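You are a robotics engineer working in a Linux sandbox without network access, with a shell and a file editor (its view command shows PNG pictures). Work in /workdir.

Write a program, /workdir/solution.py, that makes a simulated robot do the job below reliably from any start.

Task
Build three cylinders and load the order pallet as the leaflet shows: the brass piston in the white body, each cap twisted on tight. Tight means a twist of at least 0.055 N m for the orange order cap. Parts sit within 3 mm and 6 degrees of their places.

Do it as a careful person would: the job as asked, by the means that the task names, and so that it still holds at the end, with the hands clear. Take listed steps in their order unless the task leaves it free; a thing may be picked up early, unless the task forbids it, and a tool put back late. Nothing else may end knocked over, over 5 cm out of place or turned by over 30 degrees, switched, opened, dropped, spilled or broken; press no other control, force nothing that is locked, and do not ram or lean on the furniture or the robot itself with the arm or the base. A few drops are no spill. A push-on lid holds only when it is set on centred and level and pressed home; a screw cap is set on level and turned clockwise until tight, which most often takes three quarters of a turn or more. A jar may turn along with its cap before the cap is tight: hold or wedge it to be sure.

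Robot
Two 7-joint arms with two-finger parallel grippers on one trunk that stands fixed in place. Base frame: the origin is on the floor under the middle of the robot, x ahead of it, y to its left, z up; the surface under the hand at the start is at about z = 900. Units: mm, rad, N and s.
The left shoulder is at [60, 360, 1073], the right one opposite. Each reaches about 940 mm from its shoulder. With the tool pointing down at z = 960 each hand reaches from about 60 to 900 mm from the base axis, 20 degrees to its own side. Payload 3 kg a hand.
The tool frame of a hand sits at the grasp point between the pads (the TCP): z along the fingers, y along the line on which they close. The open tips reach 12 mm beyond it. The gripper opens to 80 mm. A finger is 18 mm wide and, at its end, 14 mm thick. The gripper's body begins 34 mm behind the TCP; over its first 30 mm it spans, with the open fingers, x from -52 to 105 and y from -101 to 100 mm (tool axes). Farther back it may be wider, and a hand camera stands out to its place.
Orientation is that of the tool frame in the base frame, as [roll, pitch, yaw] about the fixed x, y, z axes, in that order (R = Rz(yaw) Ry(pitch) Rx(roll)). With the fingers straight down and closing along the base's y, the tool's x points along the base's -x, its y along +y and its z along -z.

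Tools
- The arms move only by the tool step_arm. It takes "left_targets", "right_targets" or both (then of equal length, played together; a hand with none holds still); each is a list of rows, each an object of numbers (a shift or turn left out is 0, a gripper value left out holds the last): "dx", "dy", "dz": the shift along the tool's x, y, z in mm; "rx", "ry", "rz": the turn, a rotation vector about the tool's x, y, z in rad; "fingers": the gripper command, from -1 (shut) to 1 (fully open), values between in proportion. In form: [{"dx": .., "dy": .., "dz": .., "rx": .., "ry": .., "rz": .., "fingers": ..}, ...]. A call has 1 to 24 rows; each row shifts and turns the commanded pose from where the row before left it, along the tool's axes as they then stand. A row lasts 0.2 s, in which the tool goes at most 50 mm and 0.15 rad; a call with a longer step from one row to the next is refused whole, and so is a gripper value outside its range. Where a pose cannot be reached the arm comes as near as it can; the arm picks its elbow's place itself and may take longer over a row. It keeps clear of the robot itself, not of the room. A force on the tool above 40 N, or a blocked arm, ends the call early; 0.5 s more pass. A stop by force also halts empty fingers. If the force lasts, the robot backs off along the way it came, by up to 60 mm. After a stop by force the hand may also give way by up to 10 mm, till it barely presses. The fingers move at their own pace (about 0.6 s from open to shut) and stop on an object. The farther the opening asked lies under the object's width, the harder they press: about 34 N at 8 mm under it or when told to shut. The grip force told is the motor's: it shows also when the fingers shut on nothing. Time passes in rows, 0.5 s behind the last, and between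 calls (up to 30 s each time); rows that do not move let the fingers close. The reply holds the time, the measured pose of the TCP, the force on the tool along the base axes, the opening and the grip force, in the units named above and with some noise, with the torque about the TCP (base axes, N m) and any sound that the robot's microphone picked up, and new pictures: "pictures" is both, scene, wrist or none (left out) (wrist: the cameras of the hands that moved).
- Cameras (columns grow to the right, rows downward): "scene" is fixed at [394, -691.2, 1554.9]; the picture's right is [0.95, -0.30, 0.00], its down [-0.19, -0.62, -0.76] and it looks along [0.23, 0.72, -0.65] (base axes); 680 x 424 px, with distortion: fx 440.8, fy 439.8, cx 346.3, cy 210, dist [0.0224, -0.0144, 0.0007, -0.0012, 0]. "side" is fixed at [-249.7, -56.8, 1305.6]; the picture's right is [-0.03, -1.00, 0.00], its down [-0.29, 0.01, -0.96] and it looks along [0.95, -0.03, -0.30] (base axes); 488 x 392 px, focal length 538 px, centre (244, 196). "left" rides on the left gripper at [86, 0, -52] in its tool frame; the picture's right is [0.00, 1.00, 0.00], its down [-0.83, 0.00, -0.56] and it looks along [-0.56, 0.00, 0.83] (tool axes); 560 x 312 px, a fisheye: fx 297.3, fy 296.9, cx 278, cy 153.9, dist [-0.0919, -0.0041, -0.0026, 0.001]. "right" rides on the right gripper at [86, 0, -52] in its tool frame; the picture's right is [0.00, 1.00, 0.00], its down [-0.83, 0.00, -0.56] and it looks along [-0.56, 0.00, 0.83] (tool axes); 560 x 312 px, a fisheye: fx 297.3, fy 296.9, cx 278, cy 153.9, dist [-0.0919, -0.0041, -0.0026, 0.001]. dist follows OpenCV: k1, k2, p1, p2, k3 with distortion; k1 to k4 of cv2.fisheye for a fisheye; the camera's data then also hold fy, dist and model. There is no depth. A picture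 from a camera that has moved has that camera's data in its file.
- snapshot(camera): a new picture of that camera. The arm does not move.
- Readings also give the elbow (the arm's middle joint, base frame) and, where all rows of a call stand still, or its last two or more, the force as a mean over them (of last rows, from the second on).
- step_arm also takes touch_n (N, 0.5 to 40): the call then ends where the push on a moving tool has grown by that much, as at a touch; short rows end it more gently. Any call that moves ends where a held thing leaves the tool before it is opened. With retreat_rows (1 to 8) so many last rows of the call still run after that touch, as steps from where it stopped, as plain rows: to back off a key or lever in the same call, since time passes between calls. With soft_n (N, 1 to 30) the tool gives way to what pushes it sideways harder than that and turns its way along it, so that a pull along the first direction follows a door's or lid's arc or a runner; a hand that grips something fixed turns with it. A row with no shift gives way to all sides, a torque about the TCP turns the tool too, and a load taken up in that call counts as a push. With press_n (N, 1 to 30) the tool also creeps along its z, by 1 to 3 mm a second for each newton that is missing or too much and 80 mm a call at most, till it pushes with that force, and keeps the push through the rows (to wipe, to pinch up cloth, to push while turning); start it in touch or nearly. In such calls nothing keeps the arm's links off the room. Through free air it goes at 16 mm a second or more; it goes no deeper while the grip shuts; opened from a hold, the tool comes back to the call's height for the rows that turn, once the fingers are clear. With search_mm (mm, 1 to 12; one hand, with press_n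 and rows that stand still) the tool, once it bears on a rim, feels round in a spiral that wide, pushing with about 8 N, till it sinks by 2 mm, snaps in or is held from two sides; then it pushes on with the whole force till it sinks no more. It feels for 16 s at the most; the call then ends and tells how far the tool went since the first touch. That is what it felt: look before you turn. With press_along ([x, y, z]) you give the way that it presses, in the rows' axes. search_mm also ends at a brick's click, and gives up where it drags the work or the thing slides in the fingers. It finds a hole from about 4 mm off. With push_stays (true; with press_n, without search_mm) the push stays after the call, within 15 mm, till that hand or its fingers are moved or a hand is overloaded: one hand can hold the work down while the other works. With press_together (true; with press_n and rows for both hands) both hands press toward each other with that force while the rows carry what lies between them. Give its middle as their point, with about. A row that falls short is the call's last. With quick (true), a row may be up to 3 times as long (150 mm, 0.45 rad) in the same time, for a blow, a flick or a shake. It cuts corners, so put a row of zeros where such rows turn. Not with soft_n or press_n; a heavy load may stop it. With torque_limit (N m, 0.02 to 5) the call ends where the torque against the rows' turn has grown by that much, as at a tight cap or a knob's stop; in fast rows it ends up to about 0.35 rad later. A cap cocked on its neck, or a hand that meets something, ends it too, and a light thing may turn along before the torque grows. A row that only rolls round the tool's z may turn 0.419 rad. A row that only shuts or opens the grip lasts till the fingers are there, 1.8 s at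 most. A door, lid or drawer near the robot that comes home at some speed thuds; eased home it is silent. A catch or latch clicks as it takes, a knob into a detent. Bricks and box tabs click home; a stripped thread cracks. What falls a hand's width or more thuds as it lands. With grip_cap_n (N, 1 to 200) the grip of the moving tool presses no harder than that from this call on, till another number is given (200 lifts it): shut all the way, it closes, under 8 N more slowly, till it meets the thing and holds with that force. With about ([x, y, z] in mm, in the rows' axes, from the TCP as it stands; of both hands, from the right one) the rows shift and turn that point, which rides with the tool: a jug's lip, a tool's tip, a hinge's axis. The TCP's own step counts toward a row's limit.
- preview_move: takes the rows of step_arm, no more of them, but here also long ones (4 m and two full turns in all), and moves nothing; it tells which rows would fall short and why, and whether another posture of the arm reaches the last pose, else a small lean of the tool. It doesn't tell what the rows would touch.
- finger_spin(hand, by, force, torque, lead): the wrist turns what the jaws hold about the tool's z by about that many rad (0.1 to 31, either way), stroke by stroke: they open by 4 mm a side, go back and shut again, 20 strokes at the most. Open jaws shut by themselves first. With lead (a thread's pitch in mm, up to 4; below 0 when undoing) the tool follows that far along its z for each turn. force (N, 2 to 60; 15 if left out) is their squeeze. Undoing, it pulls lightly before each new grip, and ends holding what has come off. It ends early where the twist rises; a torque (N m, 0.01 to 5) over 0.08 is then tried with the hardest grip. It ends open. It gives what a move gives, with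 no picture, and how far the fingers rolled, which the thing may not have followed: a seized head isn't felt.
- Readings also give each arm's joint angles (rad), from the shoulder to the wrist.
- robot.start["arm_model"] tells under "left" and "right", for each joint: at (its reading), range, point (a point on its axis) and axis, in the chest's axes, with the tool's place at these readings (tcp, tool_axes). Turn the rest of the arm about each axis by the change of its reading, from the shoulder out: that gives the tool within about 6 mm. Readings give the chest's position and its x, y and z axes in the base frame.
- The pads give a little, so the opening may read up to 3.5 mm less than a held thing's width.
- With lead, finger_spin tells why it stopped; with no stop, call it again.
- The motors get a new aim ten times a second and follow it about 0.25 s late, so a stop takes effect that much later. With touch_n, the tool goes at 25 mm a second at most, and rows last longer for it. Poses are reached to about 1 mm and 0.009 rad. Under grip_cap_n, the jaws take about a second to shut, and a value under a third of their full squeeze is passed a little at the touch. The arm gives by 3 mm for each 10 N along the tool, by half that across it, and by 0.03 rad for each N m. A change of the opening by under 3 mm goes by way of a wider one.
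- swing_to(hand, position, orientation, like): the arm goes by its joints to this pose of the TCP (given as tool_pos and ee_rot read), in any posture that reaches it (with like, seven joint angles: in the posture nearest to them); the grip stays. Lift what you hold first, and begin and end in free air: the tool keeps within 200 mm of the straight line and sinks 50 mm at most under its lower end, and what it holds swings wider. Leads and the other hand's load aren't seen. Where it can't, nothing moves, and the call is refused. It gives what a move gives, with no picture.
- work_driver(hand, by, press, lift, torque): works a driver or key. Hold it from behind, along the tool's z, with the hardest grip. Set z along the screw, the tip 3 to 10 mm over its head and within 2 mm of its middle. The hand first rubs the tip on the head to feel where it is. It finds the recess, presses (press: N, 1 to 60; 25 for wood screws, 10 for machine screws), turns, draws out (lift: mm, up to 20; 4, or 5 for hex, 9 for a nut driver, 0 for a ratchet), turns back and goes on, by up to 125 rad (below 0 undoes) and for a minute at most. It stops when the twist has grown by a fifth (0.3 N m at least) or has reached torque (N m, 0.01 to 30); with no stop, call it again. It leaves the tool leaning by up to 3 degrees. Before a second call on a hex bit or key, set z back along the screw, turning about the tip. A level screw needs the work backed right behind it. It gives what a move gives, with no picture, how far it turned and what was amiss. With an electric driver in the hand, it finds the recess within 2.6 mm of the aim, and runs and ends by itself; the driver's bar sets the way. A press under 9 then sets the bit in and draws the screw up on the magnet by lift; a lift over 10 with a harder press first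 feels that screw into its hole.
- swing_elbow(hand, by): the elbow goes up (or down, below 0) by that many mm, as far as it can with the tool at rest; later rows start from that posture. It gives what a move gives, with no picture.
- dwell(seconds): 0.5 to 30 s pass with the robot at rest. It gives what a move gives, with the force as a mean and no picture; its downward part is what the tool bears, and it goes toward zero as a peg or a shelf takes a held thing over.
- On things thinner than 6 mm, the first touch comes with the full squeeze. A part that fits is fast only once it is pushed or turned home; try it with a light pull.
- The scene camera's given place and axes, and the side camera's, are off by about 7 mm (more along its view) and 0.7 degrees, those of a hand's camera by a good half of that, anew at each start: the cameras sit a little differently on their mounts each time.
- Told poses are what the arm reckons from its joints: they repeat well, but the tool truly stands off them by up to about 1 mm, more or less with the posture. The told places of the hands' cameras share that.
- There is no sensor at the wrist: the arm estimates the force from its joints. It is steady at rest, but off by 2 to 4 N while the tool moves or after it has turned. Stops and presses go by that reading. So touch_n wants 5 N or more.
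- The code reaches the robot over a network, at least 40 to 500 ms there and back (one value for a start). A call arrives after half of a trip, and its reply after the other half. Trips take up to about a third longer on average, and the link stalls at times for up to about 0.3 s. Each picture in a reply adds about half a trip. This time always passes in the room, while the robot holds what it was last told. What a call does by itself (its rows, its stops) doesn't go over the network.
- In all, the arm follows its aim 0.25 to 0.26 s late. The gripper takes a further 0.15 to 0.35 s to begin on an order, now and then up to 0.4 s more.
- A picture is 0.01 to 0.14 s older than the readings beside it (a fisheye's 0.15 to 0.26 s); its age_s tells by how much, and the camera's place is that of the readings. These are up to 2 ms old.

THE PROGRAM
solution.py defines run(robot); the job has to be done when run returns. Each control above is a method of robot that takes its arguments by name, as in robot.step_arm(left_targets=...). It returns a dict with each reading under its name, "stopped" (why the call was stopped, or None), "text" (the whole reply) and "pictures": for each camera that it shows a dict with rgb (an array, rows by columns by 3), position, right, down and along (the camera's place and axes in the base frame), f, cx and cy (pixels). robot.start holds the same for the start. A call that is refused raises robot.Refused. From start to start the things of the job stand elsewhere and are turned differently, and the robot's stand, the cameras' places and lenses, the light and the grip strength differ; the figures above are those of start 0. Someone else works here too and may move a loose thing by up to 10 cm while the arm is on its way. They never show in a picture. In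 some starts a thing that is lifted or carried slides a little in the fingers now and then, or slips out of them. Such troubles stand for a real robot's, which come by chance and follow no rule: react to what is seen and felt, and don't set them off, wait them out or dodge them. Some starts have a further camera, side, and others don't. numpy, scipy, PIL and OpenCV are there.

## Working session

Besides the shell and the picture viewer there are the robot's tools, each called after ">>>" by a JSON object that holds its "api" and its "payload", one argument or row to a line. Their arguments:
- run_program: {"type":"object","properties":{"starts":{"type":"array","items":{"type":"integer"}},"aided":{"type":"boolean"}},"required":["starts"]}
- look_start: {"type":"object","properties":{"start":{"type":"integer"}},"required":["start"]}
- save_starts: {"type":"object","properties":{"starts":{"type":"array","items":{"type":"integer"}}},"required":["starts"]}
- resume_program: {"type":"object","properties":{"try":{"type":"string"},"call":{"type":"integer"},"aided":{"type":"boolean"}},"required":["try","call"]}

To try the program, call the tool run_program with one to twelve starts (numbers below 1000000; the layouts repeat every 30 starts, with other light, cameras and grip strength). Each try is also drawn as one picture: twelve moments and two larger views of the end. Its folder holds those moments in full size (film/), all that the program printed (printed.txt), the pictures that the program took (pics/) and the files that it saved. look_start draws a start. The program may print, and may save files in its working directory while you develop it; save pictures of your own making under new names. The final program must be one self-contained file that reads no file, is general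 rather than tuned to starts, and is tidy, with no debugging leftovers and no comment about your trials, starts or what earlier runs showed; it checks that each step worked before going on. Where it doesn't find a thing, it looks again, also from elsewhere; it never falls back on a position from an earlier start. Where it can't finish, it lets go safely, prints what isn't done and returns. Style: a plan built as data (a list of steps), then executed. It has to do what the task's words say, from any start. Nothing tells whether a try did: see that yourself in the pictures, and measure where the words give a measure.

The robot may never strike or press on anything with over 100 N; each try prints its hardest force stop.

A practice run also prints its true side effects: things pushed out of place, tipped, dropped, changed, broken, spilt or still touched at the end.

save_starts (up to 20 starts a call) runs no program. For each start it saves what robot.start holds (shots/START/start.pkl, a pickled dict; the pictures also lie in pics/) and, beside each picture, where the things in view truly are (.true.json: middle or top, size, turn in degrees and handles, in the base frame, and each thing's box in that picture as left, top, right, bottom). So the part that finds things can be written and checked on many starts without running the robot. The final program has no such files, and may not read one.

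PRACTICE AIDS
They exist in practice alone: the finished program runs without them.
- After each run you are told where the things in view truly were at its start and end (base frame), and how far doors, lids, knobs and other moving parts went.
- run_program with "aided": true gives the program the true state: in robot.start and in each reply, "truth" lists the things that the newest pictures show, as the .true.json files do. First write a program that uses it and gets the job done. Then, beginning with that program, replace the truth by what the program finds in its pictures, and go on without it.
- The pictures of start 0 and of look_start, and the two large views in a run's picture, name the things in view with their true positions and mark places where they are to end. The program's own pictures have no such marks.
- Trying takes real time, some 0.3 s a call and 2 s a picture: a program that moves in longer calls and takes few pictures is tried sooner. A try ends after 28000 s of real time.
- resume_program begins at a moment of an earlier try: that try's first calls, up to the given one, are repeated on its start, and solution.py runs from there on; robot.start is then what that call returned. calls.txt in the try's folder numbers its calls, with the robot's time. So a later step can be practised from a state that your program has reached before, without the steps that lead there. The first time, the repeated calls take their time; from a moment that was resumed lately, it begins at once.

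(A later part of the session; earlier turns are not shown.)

View /tmp/m0.png

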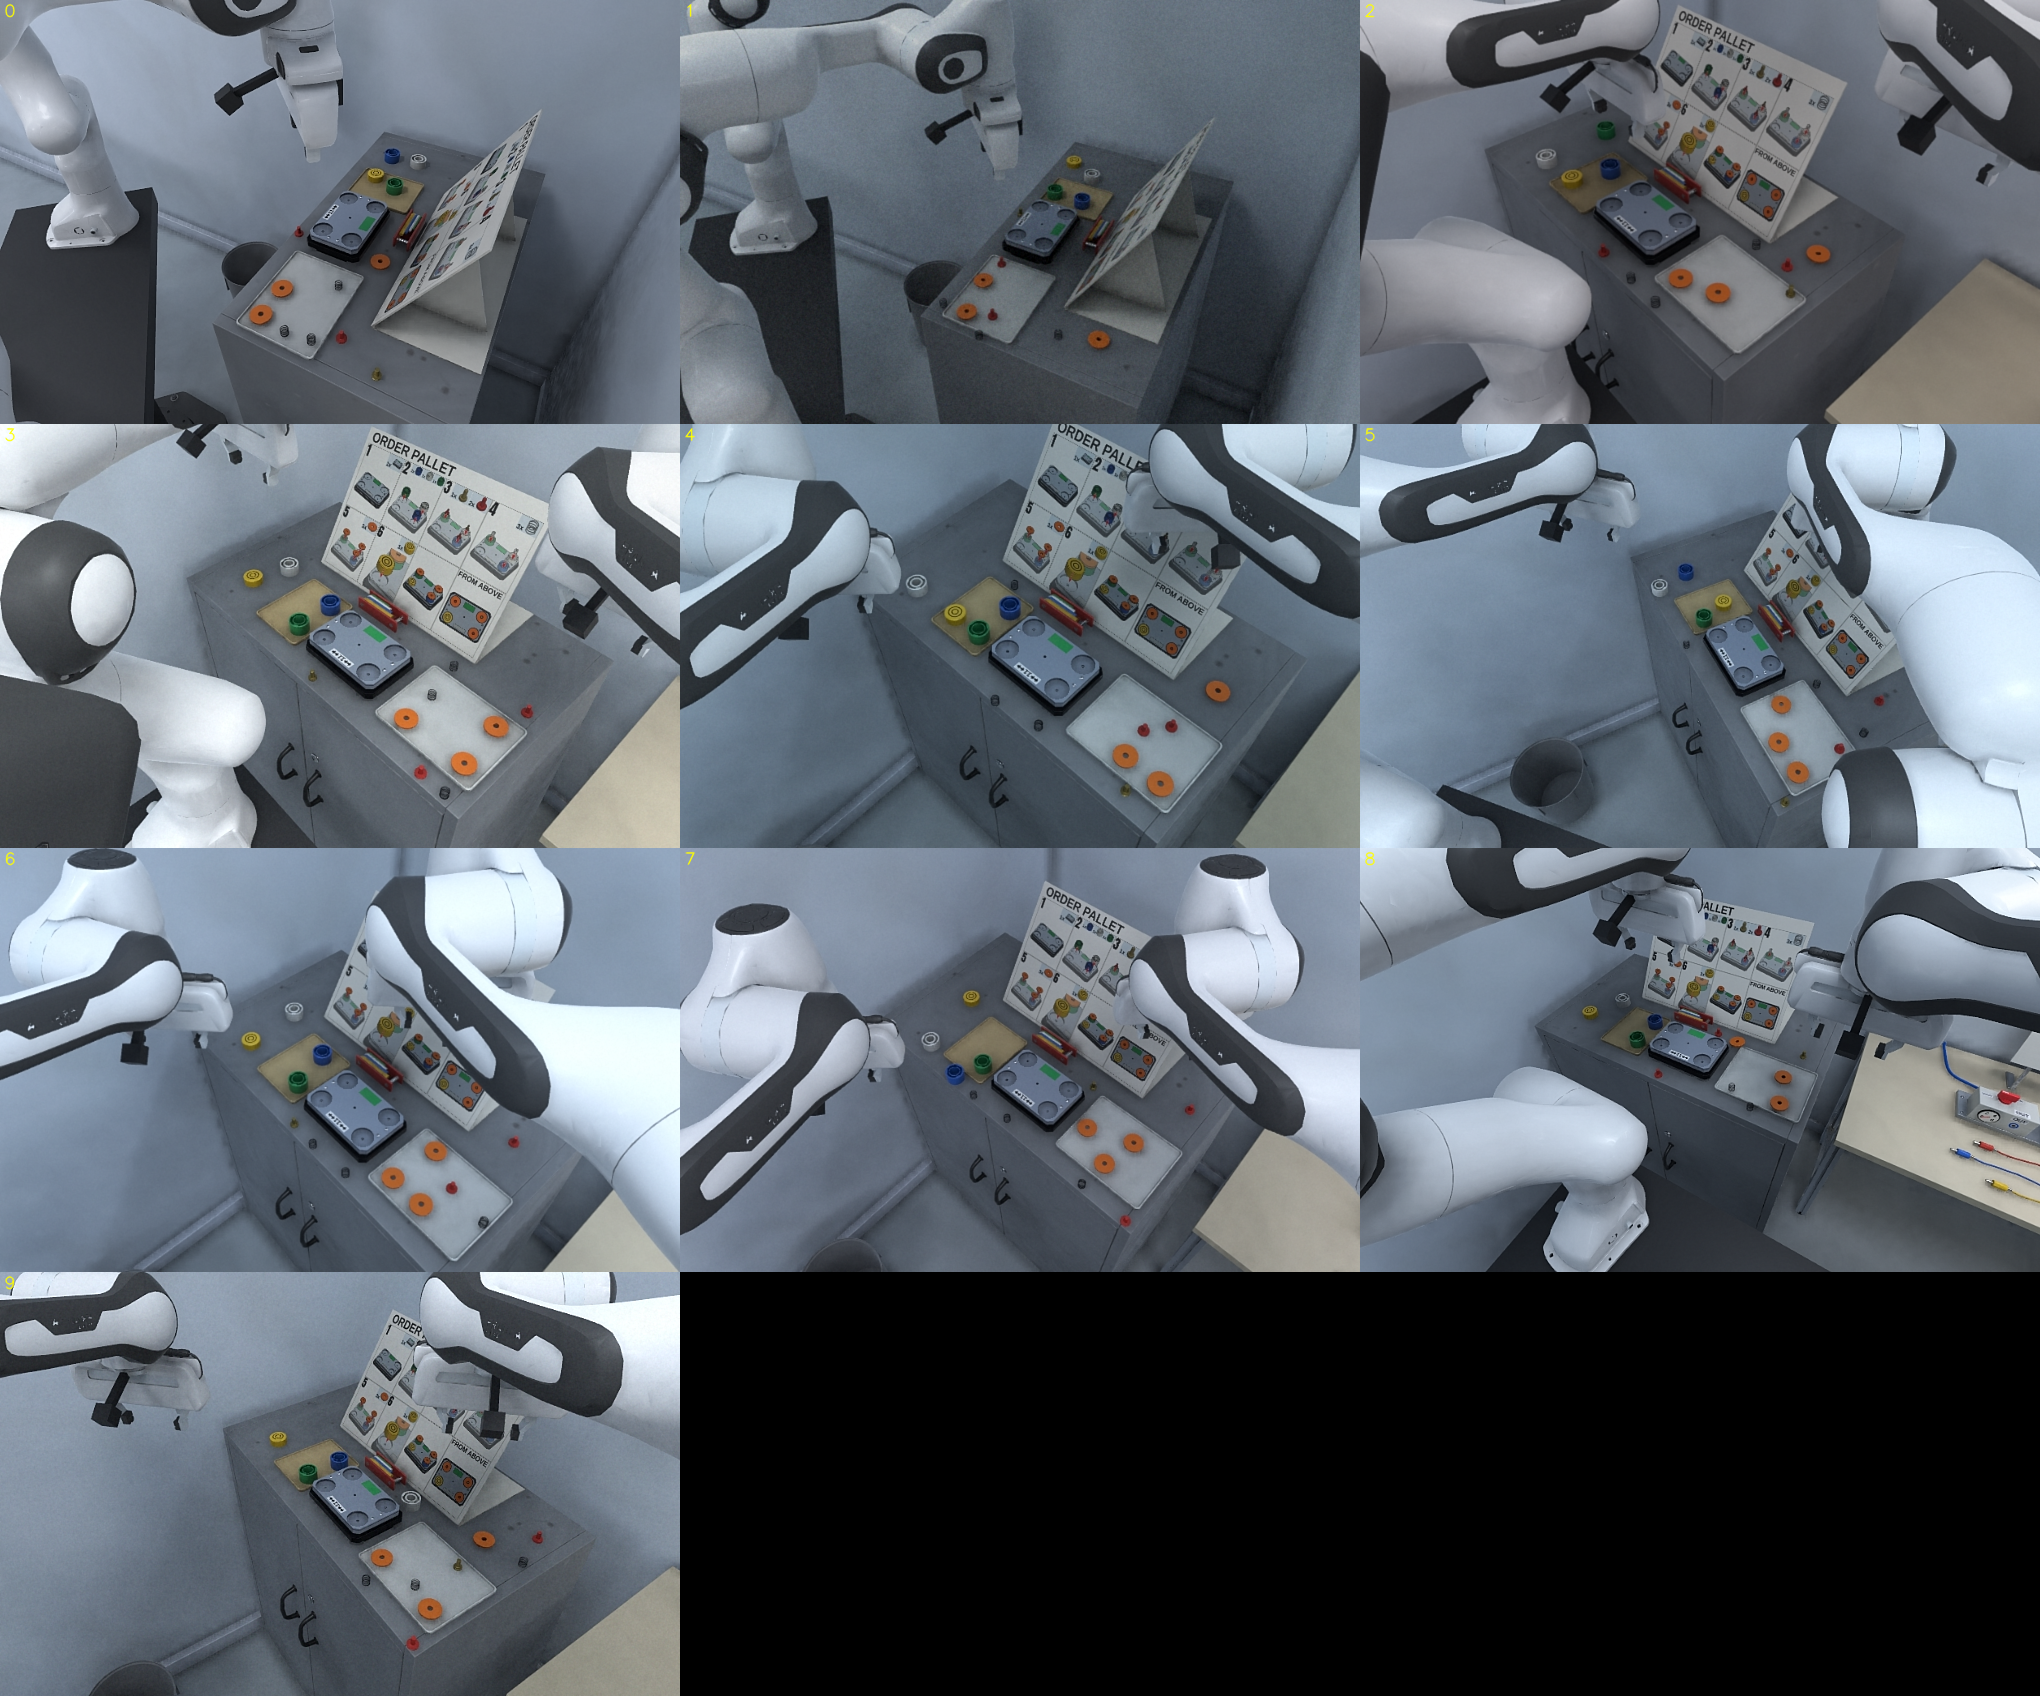

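View /tmp/m1.png

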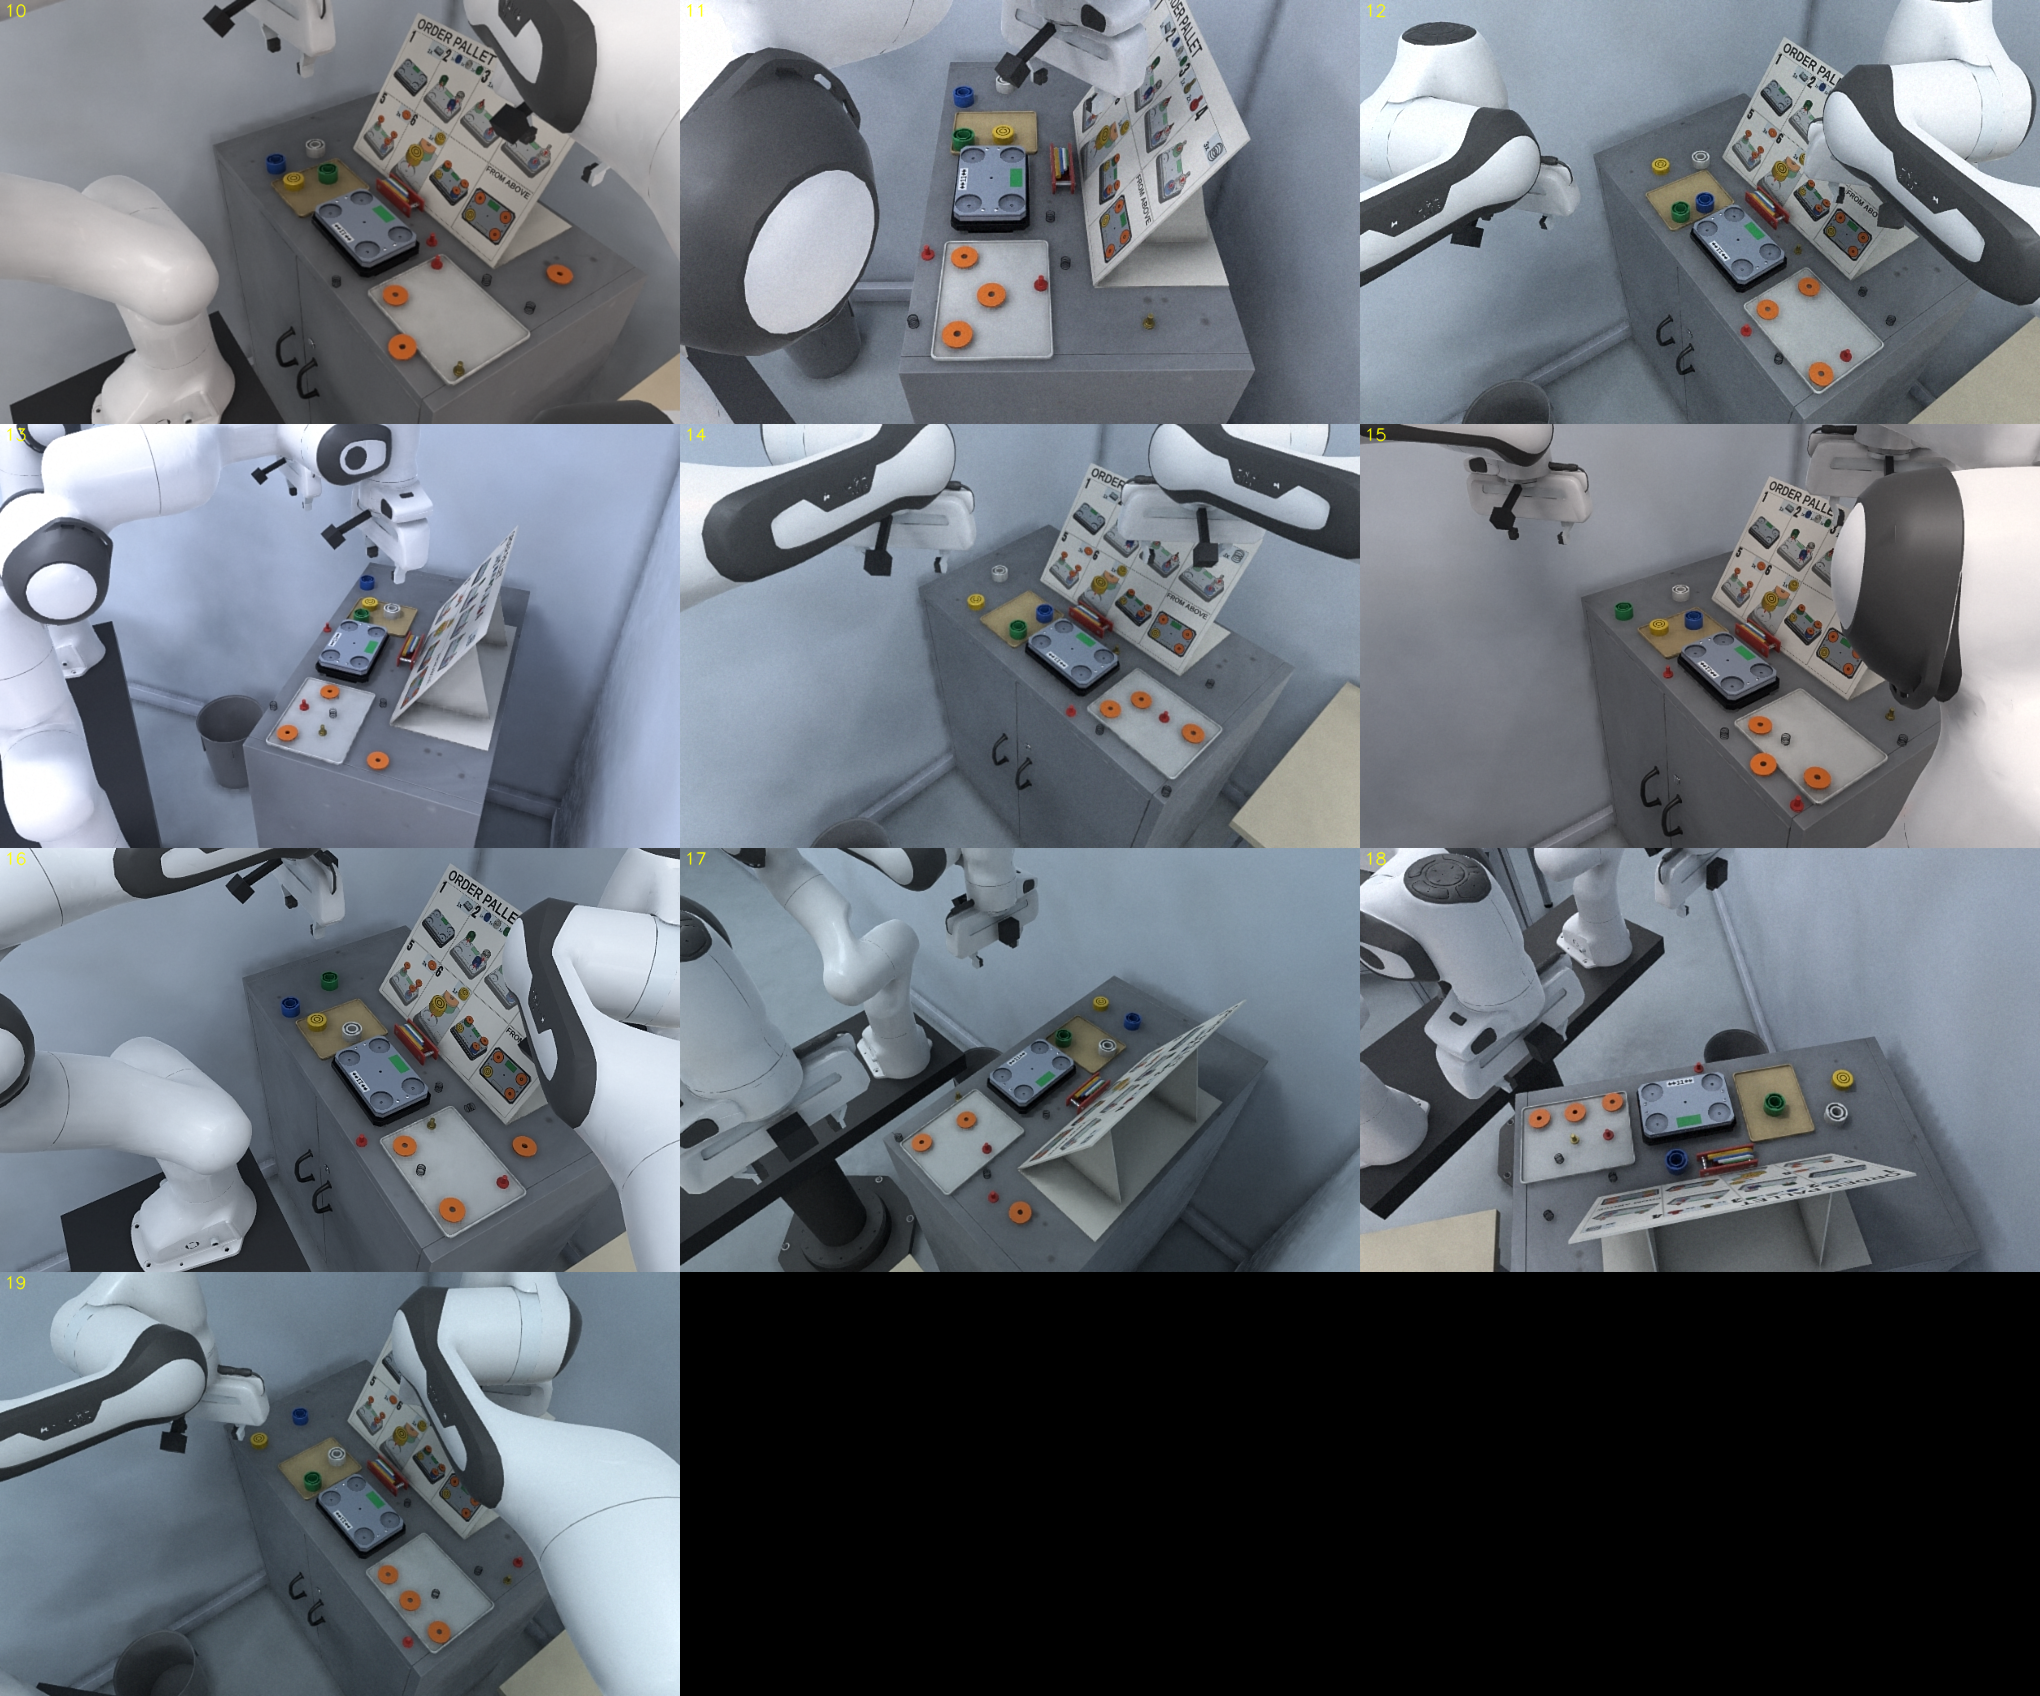

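```bash
cd /workdir; cat > tools/truth.py <<'E'
import json,glob,pickle,numpy as np
def things(s):
    out=[]
    for f in sorted(glob.glob(f'/workdir/shots/{s}/pics/*.true.json')):
        for t in json.load(open(f))['things']:
            if not any(o['name']==t['name'] and o['centre']==t['centre'] for o in out): out.append(t)
    return out
def start(s): return pickle.load(open(f'/workdir/shots/{s}/start.pkl','rb'))
E
python3 -c "
import sys;sys.path.insert(0,'tools')
from truth import *
names=set()
for s in range(30):
    T=things(s);d=start(s)
    names|={t['name'] for t in T}
    g=lambda n:[t for t in T if t['name']==n][0]
    p=g('order pallet');l=g('order leaflet');tr=g('order parts tray')
    a=np.radians(l['yaw']+180);R=np.array([[np.cos(a),np.sin(a)],[-np.sin(a),np.cos(a)]])
    rel=lambda t:np.round(R@(np.array(t['centre'][:2])-l['centre'][:2]))
    print(s,len(T),p['centre'],p['yaw'],l['yaw'],tr['yaw'],rel(p),rel(tr),l['foot_top_z'],'L',d['left_tool_pos'],'R',d['right_tool_pos'],d['chest position'][2],[ (k[0:2],v['rgb'].shape[:2],round(v['f'])) for k,v in d['pictures'].items() if k in('left','side')])
print(names)
"
```

```text
0 16 [618.0, -30.0, 920.0] 135.0 -135.0 -135.0 [-10. 239.] [-216.  229.] [900.0, 1165.0] L [542.9, 330.3, 1237.9] R [504.4, -162.2, 1238.2] 1073.0 [('le', (312, 560), 297), ('si', (392, 488), 538)]
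1 16 [653.0, -65.0, 920.0] 135.0 -135.0 -135.0 [-34. 233.] [-240.  223.] [900.0, 1165.0] L [611.5, 339.3, 1207.4] R [520.4, -183.5, 1215.7] 1073.0 [('le', (312, 560), 297), ('si', (392, 488), 538)]Traceback (most recent call last):
  File "<string>", line 9, in <module>
    p=g('order pallet');l=g('order leaflet');tr=g('order parts tray')
                          ~^^^^^^^^^^^^^^^^^
  File "<string>", line 8, in <lambda>
    g=lambda n:[t for t in T if t['name']==n][0]
               ~~~~~~~~~~~~~~~~~~~~~~~~~~~~~~^^^
IndexError: list index out of range
```

```bash
cd /workdir; python3 -c "
import sys;sys.path.insert(0,'tools')
from truth import *
names=set()
for s in range(30):
    T=things(s);d=start(s)
    names|={t['name'] for t in T}
    g=lambda n:([t for t in T if t['name']==n]+[None])[0]
    p=g('order pallet');l=g('order leaflet');tr=g('order parts tray')
    a=np.radians(p['yaw']-90);R=np.array([[np.cos(a),np.sin(a)],[-np.sin(a),np.cos(a)]])
    rel=lambda t:None if t is None else np.round(R@(np.array(t['centre'][:2])-p['centre'][:2]))
    print(s,len(T),p['centre'],p['yaw'],l and l['yaw'],tr and tr['yaw'],rel(l),rel(tr),'L',d['left_tool_pos'],'R',d['right_tool_pos'],d['chest position'][2],[ (k[0:2],v['rgb'].shape[:2],round(v['f'])) for k,v in d['pictures'].items() if k in('left','side')])
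print(names)
"
```

```text
0 16 [618.0, -30.0, 920.0] 135.0 -135.0 -135.0 [  10. -239.] [-206.  -10.] L [542.9, 330.3, 1237.9] R [504.4, -162.2, 1238.2] 1073.0 [('le', (312, 560), 297), ('si', (392, 488), 538)]
1 16 [653.0, -65.0, 920.0] 135.0 -135.0 -135.0 [  34. -233.] [-206.  -11.] L [611.5, 339.3, 1207.4] R [520.4, -183.5, 1215.7] 1073.0 [('le', (312, 560), 297), ('si', (392, 488), 538)]
2 16 [358.0, 466.0, 920.0] -180.0 None None None None L [323.7, 465.4, 1154.4] R [483.5, 39.4, 1238.7] 1072.9 [('le', (312, 560), 297), ('si', (392, 488), 445)]
3 16 [408.0, 366.0, 920.0] -180.0 None -90.0 None [-206.  -10.] L [362.0, 563.0, 1229.7] R [484.8, 22.6, 1187.0] 1072.8 [('le', (312, 560), 297), ('si', (392, 488), 441)]
4 16 [618.0, -30.0, 920.0] 135.0 -135.0 -135.0 [  35. -233.] [-206.  -10.] L [538.3, 256.1, 1178.0] R [603.1, -222.1, 1212.3] 1072.8 [('le', (312, 560), 297), ('si', (392, 488), 536)]
5 16 [583.0, -65.0, 920.0] 135.0 -134.0 None [  33. -237.] None L [560.3, 229.1, 1210.3] R [634.3, -215.0, 1218.8] 1073.0 [('le', (312, 560), 297), ('si', (392, 488), 538)]
6 16 [547.0, -101.0, 920.0] 135.0 None -135.0 None [-205.  -10.] L [493.4, 176.1, 1164.9] R [476.0, -216.3, 1241.8] 1073.1 [('le', (312, 560), 297), ('si', (392, 488), 429)]
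7 16 [653.0, -65.0, 920.0] 135.0 -136.0 -135.0 [  35. -239.] [-206.  -11.] L [511.1, 231.8, 1200.5] R [571.4, -274.0, 1201.0] 1072.9 [('le', (312, 560), 297), ('si', (392, 488), 494)]
8 16 [408.0, 366.0, 920.0] -180.0 None -90.0 None [-206.  -10.] L [339.8, 388.7, 1217.1] R [334.2, 33.9, 1166.0] 1072.8 [('le', (312, 560), 297), ('si', (392, 488), 427)]
9 16 [689.0, 41.0, 920.0] 135.0 -135.0 -135.0 [  57. -234.] [-206.  -10.] L [559.7, 343.0, 1166.5] R [570.7, -161.3, 1207.8] 1073.1 [('le', (312, 560), 297), ('si', (392, 488), 411)]
10 16 [408.0, 366.0, 920.0] -180.0 None -90.0 None [-206.  -10.] L [327.3, 442.2, 1234.9] R [476.3, 89.3, 1217.3] 1073.1 [('le', (312, 560), 297), ('si', (392, 488), 417)]
11 16 [583.0, -65.0, 920.0] 135.0 -135.0 None [  18. -245.] None L [549.9, 312.5, 1194.7] R [611.1, -188.9, 1152.0] 1073.1 [('le', (312, 560), 297), ('si', (392, 488), 490)]
12 16 [653.0, 6.0, 920.0] 135.0 -135.0 -135.0 [  34. -233.] [-206.  -11.] L [456.5, 306.3, 1162.8] R [538.5, -184.1, 1212.3] 1073.0 [('le', (312, 560), 297), ('si', (392, 488), 408)]Traceback (most recent call last):
  File "<string>", line 10, in <module>
    a=np.radians(p['yaw']-90);R=np.array([[np.cos(a),np.sin(a)],[-np.sin(a),np.cos(a)]])
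                 ~^^^^^^^
TypeError: 'NoneType' object is not subscriptable
```

```bash
cd /workdir; python3 -c "
import sys;sys.path.insert(0,'tools')
from truth import *
for s in (2,13):
  for t in things(s): print(s,t)
import collections
print(collections.Counter(t['name'] for s in range(30) for t in things(s)))
"
```

```text
2 {'name': 'green order body', 'centre': [476.0, 767.0, 912.0], 'size': [40.0, 40.0, 25.0], 'yaw': 123.0, 'tilt': 0, 'foot_top_z': [900.0, 925.0], 'box': [452, 159, 478, 188]}
2 {'name': 'red order piston', 'centre': [477.0, 232.0, 910.0], 'size': [20.0, 20.0, 21.0], 'yaw': 152.0, 'tilt': 0, 'foot_top_z': [900.0, 921.0], 'box': [115, 168, 127, 183]}
2 {'name': 'black order spring', 'centre': [263.0, 383.0, 907.0], 'size': [15.0, 15.0, 14.0], 'yaw': 97.0, 'tilt': 0, 'foot_top_z': [900.0, 914.0], 'box': [186, 7, 205, 23]}
2 {'name': 'white order body', 'centre': [326.0, 760.0, 911.0], 'size': [40.0, 40.0, 22.0], 'yaw': -103.0, 'tilt': 0, 'foot_top_z': [900.0, 922.0], 'box': [472, 65, 503, 103]}
2 {'name': 'brass order piston', 'centre': [435.0, 187.0, 914.0], 'size': [16.0, 16.0, 21.0], 'yaw': -102.0, 'tilt': 0, 'foot_top_z': [904.0, 925.0], 'box': [83, 147, 95, 161]}
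2 {'name': 'black order spring', 'centre': [473.0, 301.0, 907.0], 'size': [15.0, 15.0, 14.0], 'yaw': 166.0, 'tilt': 0, 'foot_top_z': [900.0, 914.0], 'box': [153, 167, 165, 181]}
2 {'name': 'blue order body', 'centre': [401.0, 640.0, 916.0], 'size': [40.0, 40.0, 25.0], 'yaw': 164.0, 'tilt': 0, 'foot_top_z': [904.0, 929.0], 'box': [395, 112, 430, 150]}
2 {'name': 'red order piston', 'centre': [265.0, 466.0, 910.0], 'size': [20.0, 20.0, 21.0], 'yaw': 158.0, 'tilt': 0, 'foot_top_z': [900.0, 921.0], 'box': [265, 2, 283, 20]}
2 {'name': 'black order spring', 'centre': [262.0, 317.0, 907.0], 'size': [15.0, 15.0, 14.0], 'yaw': 153.0, 'tilt': 0, 'foot_top_z': [900.0, 914.0], 'box': [131, 15, 151, 31]}
2 {'name': 'data carrier', 'centre': [328.0, 665.0, 913.0], 'size': [40.0, 40.0, 18.0], 'yaw': -90.0, 'tilt': 0, 'foot_top_z': [904.0, 922.0], 'box': [421, 58, 456, 98]}
2 {'name': 'orange order cap', 'centre': [322.0, 326.0, 908.0], 'size': [40.0, 40.0, 8.0], 'yaw': 90.0, 'tilt': 0, 'foot_top_z': [904.0, 912.0], 'box': [135, 51, 170, 89]}
2 {'name': 'orange order cap', 'centre': [347.0, 263.0, 908.0], 'size': [40.0, 40.0, 8.0], 'yaw': 4.0, 'tilt': 0, 'foot_top_z': [904.0, 912.0], 'box': [99, 78, 129, 112]}
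2 {'name': 'orange order cap', 'centre': [537.0, 215.0, 904.0], 'size': [40.0, 40.0, 8.0], 'yaw': 125.0, 'tilt': 0, 'foot_top_z': [900.0, 908.0], 'box': [113, 193, 135, 214]}
2 {'name': 'order pallet', 'centre': [358.0, 466.0, 920.0], 'size': [122.0, 176.0, 41.0], 'yaw': -180.0, 'tilt': 0, 'foot_top_z': [900.0, 941.0], 'box': [186, 44, 364, 151]}
2 {'name': 'hex key set', 'centre': [475.0, 520.0, 914.0], 'size': [105.0, 36.0, 28.0], 'yaw': -90.0, 'tilt': 0, 'foot_top_z': [900.0, 928.0], 'box': [277, 161, 360, 196]}
2 {'name': 'order body tray', 'centre': [368.0, 634.0, 904.0], 'size': [124.0, 156.0, 9.0], 'yaw': -90.0, 'tilt': 0, 'foot_top_z': [900.0, 909.0], 'box': [352, 34, 467, 157]}
13 {'name': 'green order body', 'centre': [728.0, -19.0, 916.0], 'size': [40.0, 40.0, 25.0], 'yaw': -135.0, 'tilt': 0, 'foot_top_z': [904.0, 929.0], 'box': [129, 109, 163, 146]}
13 {'name': 'red order piston', 'centre': [639.0, -14.0, 910.0], 'size': [20.0, 20.0, 21.0], 'yaw': -61.0, 'tilt': 0, 'foot_top_z': [900.0, 921.0], 'box': [132, 52, 150, 70]}
13 {'name': 'black order spring', 'centre': [641.0, -302.0, 907.0], 'size': [15.0, 15.0, 14.0], 'yaw': 106.0, 'tilt': 0, 'foot_top_z': [900.0, 914.0], 'box': [17, 86, 26, 98]}
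13 {'name': 'white order body', 'centre': [807.0, -28.0, 915.0], 'size': [40.0, 40.0, 22.0], 'yaw': 151.0, 'tilt': 0, 'foot_top_z': [904.0, 926.0], 'box': [139, 160, 169, 192]}
13 {'name': 'brass order piston', 'centre': [499.0, -326.0, 914.0], 'size': [16.0, 16.0, 21.0], 'yaw': 123.0, 'tilt': 0, 'foot_top_z': [904.0, 925.0], 'box': [3, 18, 15, 35]}
13 {'name': 'black order spring', 'centre': [435.0, -218.0, 907.0], 'size': [15.0, 15.0, 14.0], 'yaw': -97.0, 'tilt': 0, 'foot_top_z': [900.0, 914.0], 'box': [28, -39, 50, -14]}
13 {'name': 'blue order body', 'centre': [813.0, 125.0, 912.0], 'size': [40.0, 40.0, 25.0], 'yaw': 97.0, 'tilt': 0, 'foot_top_z': [900.0, 925.0], 'box': [242, 163, 274, 197]}
13 {'name': 'red order piston', 'centre': [491.0, -245.0, 914.0], 'size': [20.0, 20.0, 21.0], 'yaw': -124.0, 'tilt': 0, 'foot_top_z': [904.0, 925.0], 'box': [17, -3, 36, 21]}
13 {'name': 'black order spring', 'centre': [535.0, -291.0, 911.0], 'size': [15.0, 15.0, 14.0], 'yaw': 62.0, 'tilt': 0, 'foot_top_z': [904.0, 918.0], 'box': [10, 30, 22, 47]}
13 {'name': 'data carrier', 'centre': [773.0, 26.0, 913.0], 'size': [40.0, 40.0, 18.0], 'yaw': -135.0, 'tilt': 0, 'foot_top_z': [904.0, 922.0], 'box': [168, 140, 199, 171]}
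13 {'name': 'orange order cap', 'centre': [563.0, -432.0, 904.0], 'size': [40.0, 40.0, 8.0], 'yaw': -137.0, 'tilt': 0, 'foot_top_z': [900.0, 908.0], 'box': [-9, 57, 1, 79]}
13 {'name': 'orange order cap', 'centre': [554.0, -229.0, 908.0], 'size': [40.0, 40.0, 8.0], 'yaw': -68.0, 'tilt': 0, 'foot_top_z': [904.0, 912.0], 'box': [21, 19, 45, 56]}
13 {'name': 'orange order cap', 'centre': [436.0, -303.0, 908.0], 'size': [40.0, 40.0, 8.0], 'yaw': 45.0, 'tilt': 0, 'foot_top_z': [904.0, 912.0]}
13 {'name': 'order leaflet', 'centre': [842.0, -276.0, 1033.0], 'size': [420.0, 193.0, 265.0], 'yaw': -135.0, 'tilt': 0, 'foot_top_z': [900.0, 1165.0], 'box': [-12, 49, 185, 368]}
13 {'name': 'order body tray', 'centre': [779.0, -24.0, 904.0], 'size': [124.0, 156.0, 9.0], 'yaw': -135.0, 'tilt': 0, 'foot_top_z': [900.0, 909.0], 'box': [107, 88, 218, 209]}
13 {'name': 'order parts tray', 'centre': [515.0, -288.0, 904.0], 'size': [200.0, 156.0, 9.0], 'yaw': -135.0, 'tilt': 0, 'foot_top_z': [900.0, 909.0], 'box': [-13, -65, 93, 105]}
Counter({'black order spring': 90, 'orange order cap': 90, 'red order piston': 60, 'green order body': 30, 'white order body': 30, 'brass order piston': 30, 'blue order body': 30, 'data carrier': 30, 'order pallet': 28, 'order parts tray': 25, 'order leaflet': 18, 'order body tray': 13, 'hex key set': 6})
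```

```bash
cd /workdir; cat > tools/stats.py <<'E'
import sys;sys.path.insert(0,'tools')
from truth import *
import cv2
img=np.full((1000,1500,3),255,np.uint8)
col={'green':(0,160,0),'blue':(255,0,0),'white':(160,160,160),'data':(0,220,220),'orange':(0,130,255),'red':(0,0,255),'brass':(0,130,130),'black':(0,0,0)}
def px(u,v): return (int(750-v*1.6),int(700-u*1.6))
for s in range(30):
    T=things(s);d=start(s)
    g=lambda n:([t for t in T if t['name']==n]+[None])[0]
    p=g('order pallet')
    if p is None: print(s,'no pallet',[(t['name'],t['centre'],t['yaw']) for t in T[13:]]);continue
    a=np.radians(p['yaw']+180);R=np.array([[np.cos(a),np.sin(a)],[-np.sin(a),np.cos(a)]])
    rel=lambda t:None if t is None else np.round(R@(np.array(t['centre'][:2])-p['centre'][:2]))
    print(s,p['centre'][:2],p['yaw'],'leaf',rel(g('order leaflet')),'hex',rel(g('hex key set')),'btray',rel(g('order body tray')),'ptray',rel(g('order parts tray')),'base',np.round(R@-np.array(p['centre'][:2])), 'tilts',{t['tilt'] for t in T})
    for t in T:
        k=t['name'].split()[0];u,v=rel(t)
        if k in col: cv2.circle(img,px(u,v),int(t['size'][0]*.8),col[k],1,cv2.LINE_AA)
        else:
            cv2.polylines(img,[cv2.boxPoints((px(u,v),(t['size'][1]*1.6,t['size'][0]*1.6),-(t['yaw']-p['yaw']))).astype(int)],True,(200,100,200),1)
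for u in range(-100,401,100): cv2.putText(img,str(u),(5,px(u,0)[1]),0,.5,0);
for v in range(-400,401,100): cv2.putText(img,str(v),(px(0,v)[0],990),0,.5,0);
cv2.imwrite('/tmp/a.png',img)
E
python3 tools/stats.py
```

```text
0 [618.0, -30.0] 135.0 leaf [239.  10.] hex None btray None ptray [  10. -206.] base [-458. -416.] tilts {0}
1 [653.0, -65.0] 135.0 leaf [233.  34.] hex None btray None ptray [  11. -206.] base [-508. -416.] tilts {0}
2 [358.0, 466.0] -180.0 leaf None hex [117.  54.] btray [ 10. 168.] ptray None base [-358. -466.] tilts {0}
3 [408.0, 366.0] -180.0 leaf None hex None btray [ 10. 168.] ptray [  10. -206.] base [-408. -366.] tilts {0}
4 [618.0, -30.0] 135.0 leaf [233.  35.] hex None btray None ptray [  10. -206.] base [-458. -416.] tilts {0}
5 [583.0, -65.0] 135.0 leaf [237.  33.] hex [117.  54.] btray None ptray None base [-458. -366.] tilts {0}
6 [547.0, -101.0] 135.0 leaf None hex None btray [ 10. 168.] ptray [  10. -205.] base [-458. -315.] tilts {0}
7 [653.0, -65.0] 135.0 leaf [239.  35.] hex None btray None ptray [  11. -206.] base [-508. -416.] tilts {0}
8 [408.0, 366.0] -180.0 leaf None hex None btray [ 10. 168.] ptray [  10. -206.] base [-408. -366.] tilts {0, 9}
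9 [689.0, 41.0] 135.0 leaf [234.  57.] hex None btray None ptray [  10. -206.] base [-458. -516.] tilts {0}
10 [408.0, 366.0] -180.0 leaf None hex None btray [ 10. 168.] ptray [  10. -206.] base [-408. -366.] tilts {0, 9}
11 [583.0, -65.0] 135.0 leaf [245.  18.] hex [117.  54.] btray None ptray None base [-458. -366.] tilts {0}
12 [653.0, 6.0] 135.0 leaf [233.  34.] hex None btray None ptray [  11. -206.] base [-457. -466.] tilts {0}
13 no pallet [('order leaflet', [842.0, -276.0, 1033.0], -135.0), ('order body tray', [779.0, -24.0, 904.0], -135.0), ('order parts tray', [515.0, -288.0, 904.0], -135.0)]
14 [618.0, -30.0] 135.0 leaf [233.  35.] hex None btray None ptray [  10. -206.] base [-458. -416.] tilts {0}
15 no pallet [('order leaflet', [771.0, -276.0, 1033.0], -135.0), ('order body tray', [709.0, -24.0, 904.0], -135.0), ('order parts tray', [444.0, -288.0, 904.0], -135.0)]
16 [408.0, 366.0] -180.0 leaf None hex None btray [ 10. 168.] ptray [  10. -206.] base [-408. -366.] tilts {0, 90}
17 [458.0, 466.0] -180.0 leaf None hex [117.  54.] btray [ 10. 168.] ptray None base [-458. -466.] tilts {0}
18 [618.0, -30.0] 135.0 leaf [233.  35.] hex None btray None ptray [  10. -206.] base [-458. -416.] tilts {0}
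19 [547.0, -101.0] 135.0 leaf [243.  43.] hex None btray None ptray [  10. -205.] base [-458. -315.] tilts {0}
20 [508.0, 366.0] -180.0 leaf None hex None btray [  5. 177.] ptray [  10. -206.] base [-508. -366.] tilts {0}
21 [408.0, 366.0] -180.0 leaf None hex None btray [ 10. 168.] ptray [  10. -206.] base [-408. -366.] tilts {0}
22 [618.0, -30.0] 135.0 leaf [239.  51.] hex None btray None ptray [  10. -206.] base [-458. -416.] tilts {0, 1}
23 [408.0, 416.0] -180.0 leaf None hex [117.  54.] btray [ -6. 175.] ptray None base [-408. -416.] tilts {0, 8}
24 [618.0, -101.0] 135.0 leaf None hex [117.  54.] btray None ptray [   9. -206.] base [-508. -366.] tilts {0, 9}
25 [689.0, -30.0] 135.0 leaf [239.  27.] hex None btray None ptray [  10. -206.] base [-508. -466.] tilts {0}
26 [689.0, 41.0] 135.0 leaf [233.  33.] hex None btray None ptray [  10. -206.] base [-458. -516.] tilts {0, 1}
27 [458.0, 416.0] -180.0 leaf None hex None btray [ 10. 168.] ptray [  10. -206.] base [-458. -416.] tilts {0, 9}
28 [618.0, -101.0] 135.0 leaf [233.  35.] hex None btray None ptray [   9. -206.] base [-508. -366.] tilts {0}
29 [583.0, -65.0] 135.0 leaf [238.  26.] hex None btray None ptray [  10. -206.] base [-458. -366.] tilts {0, 8}
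```

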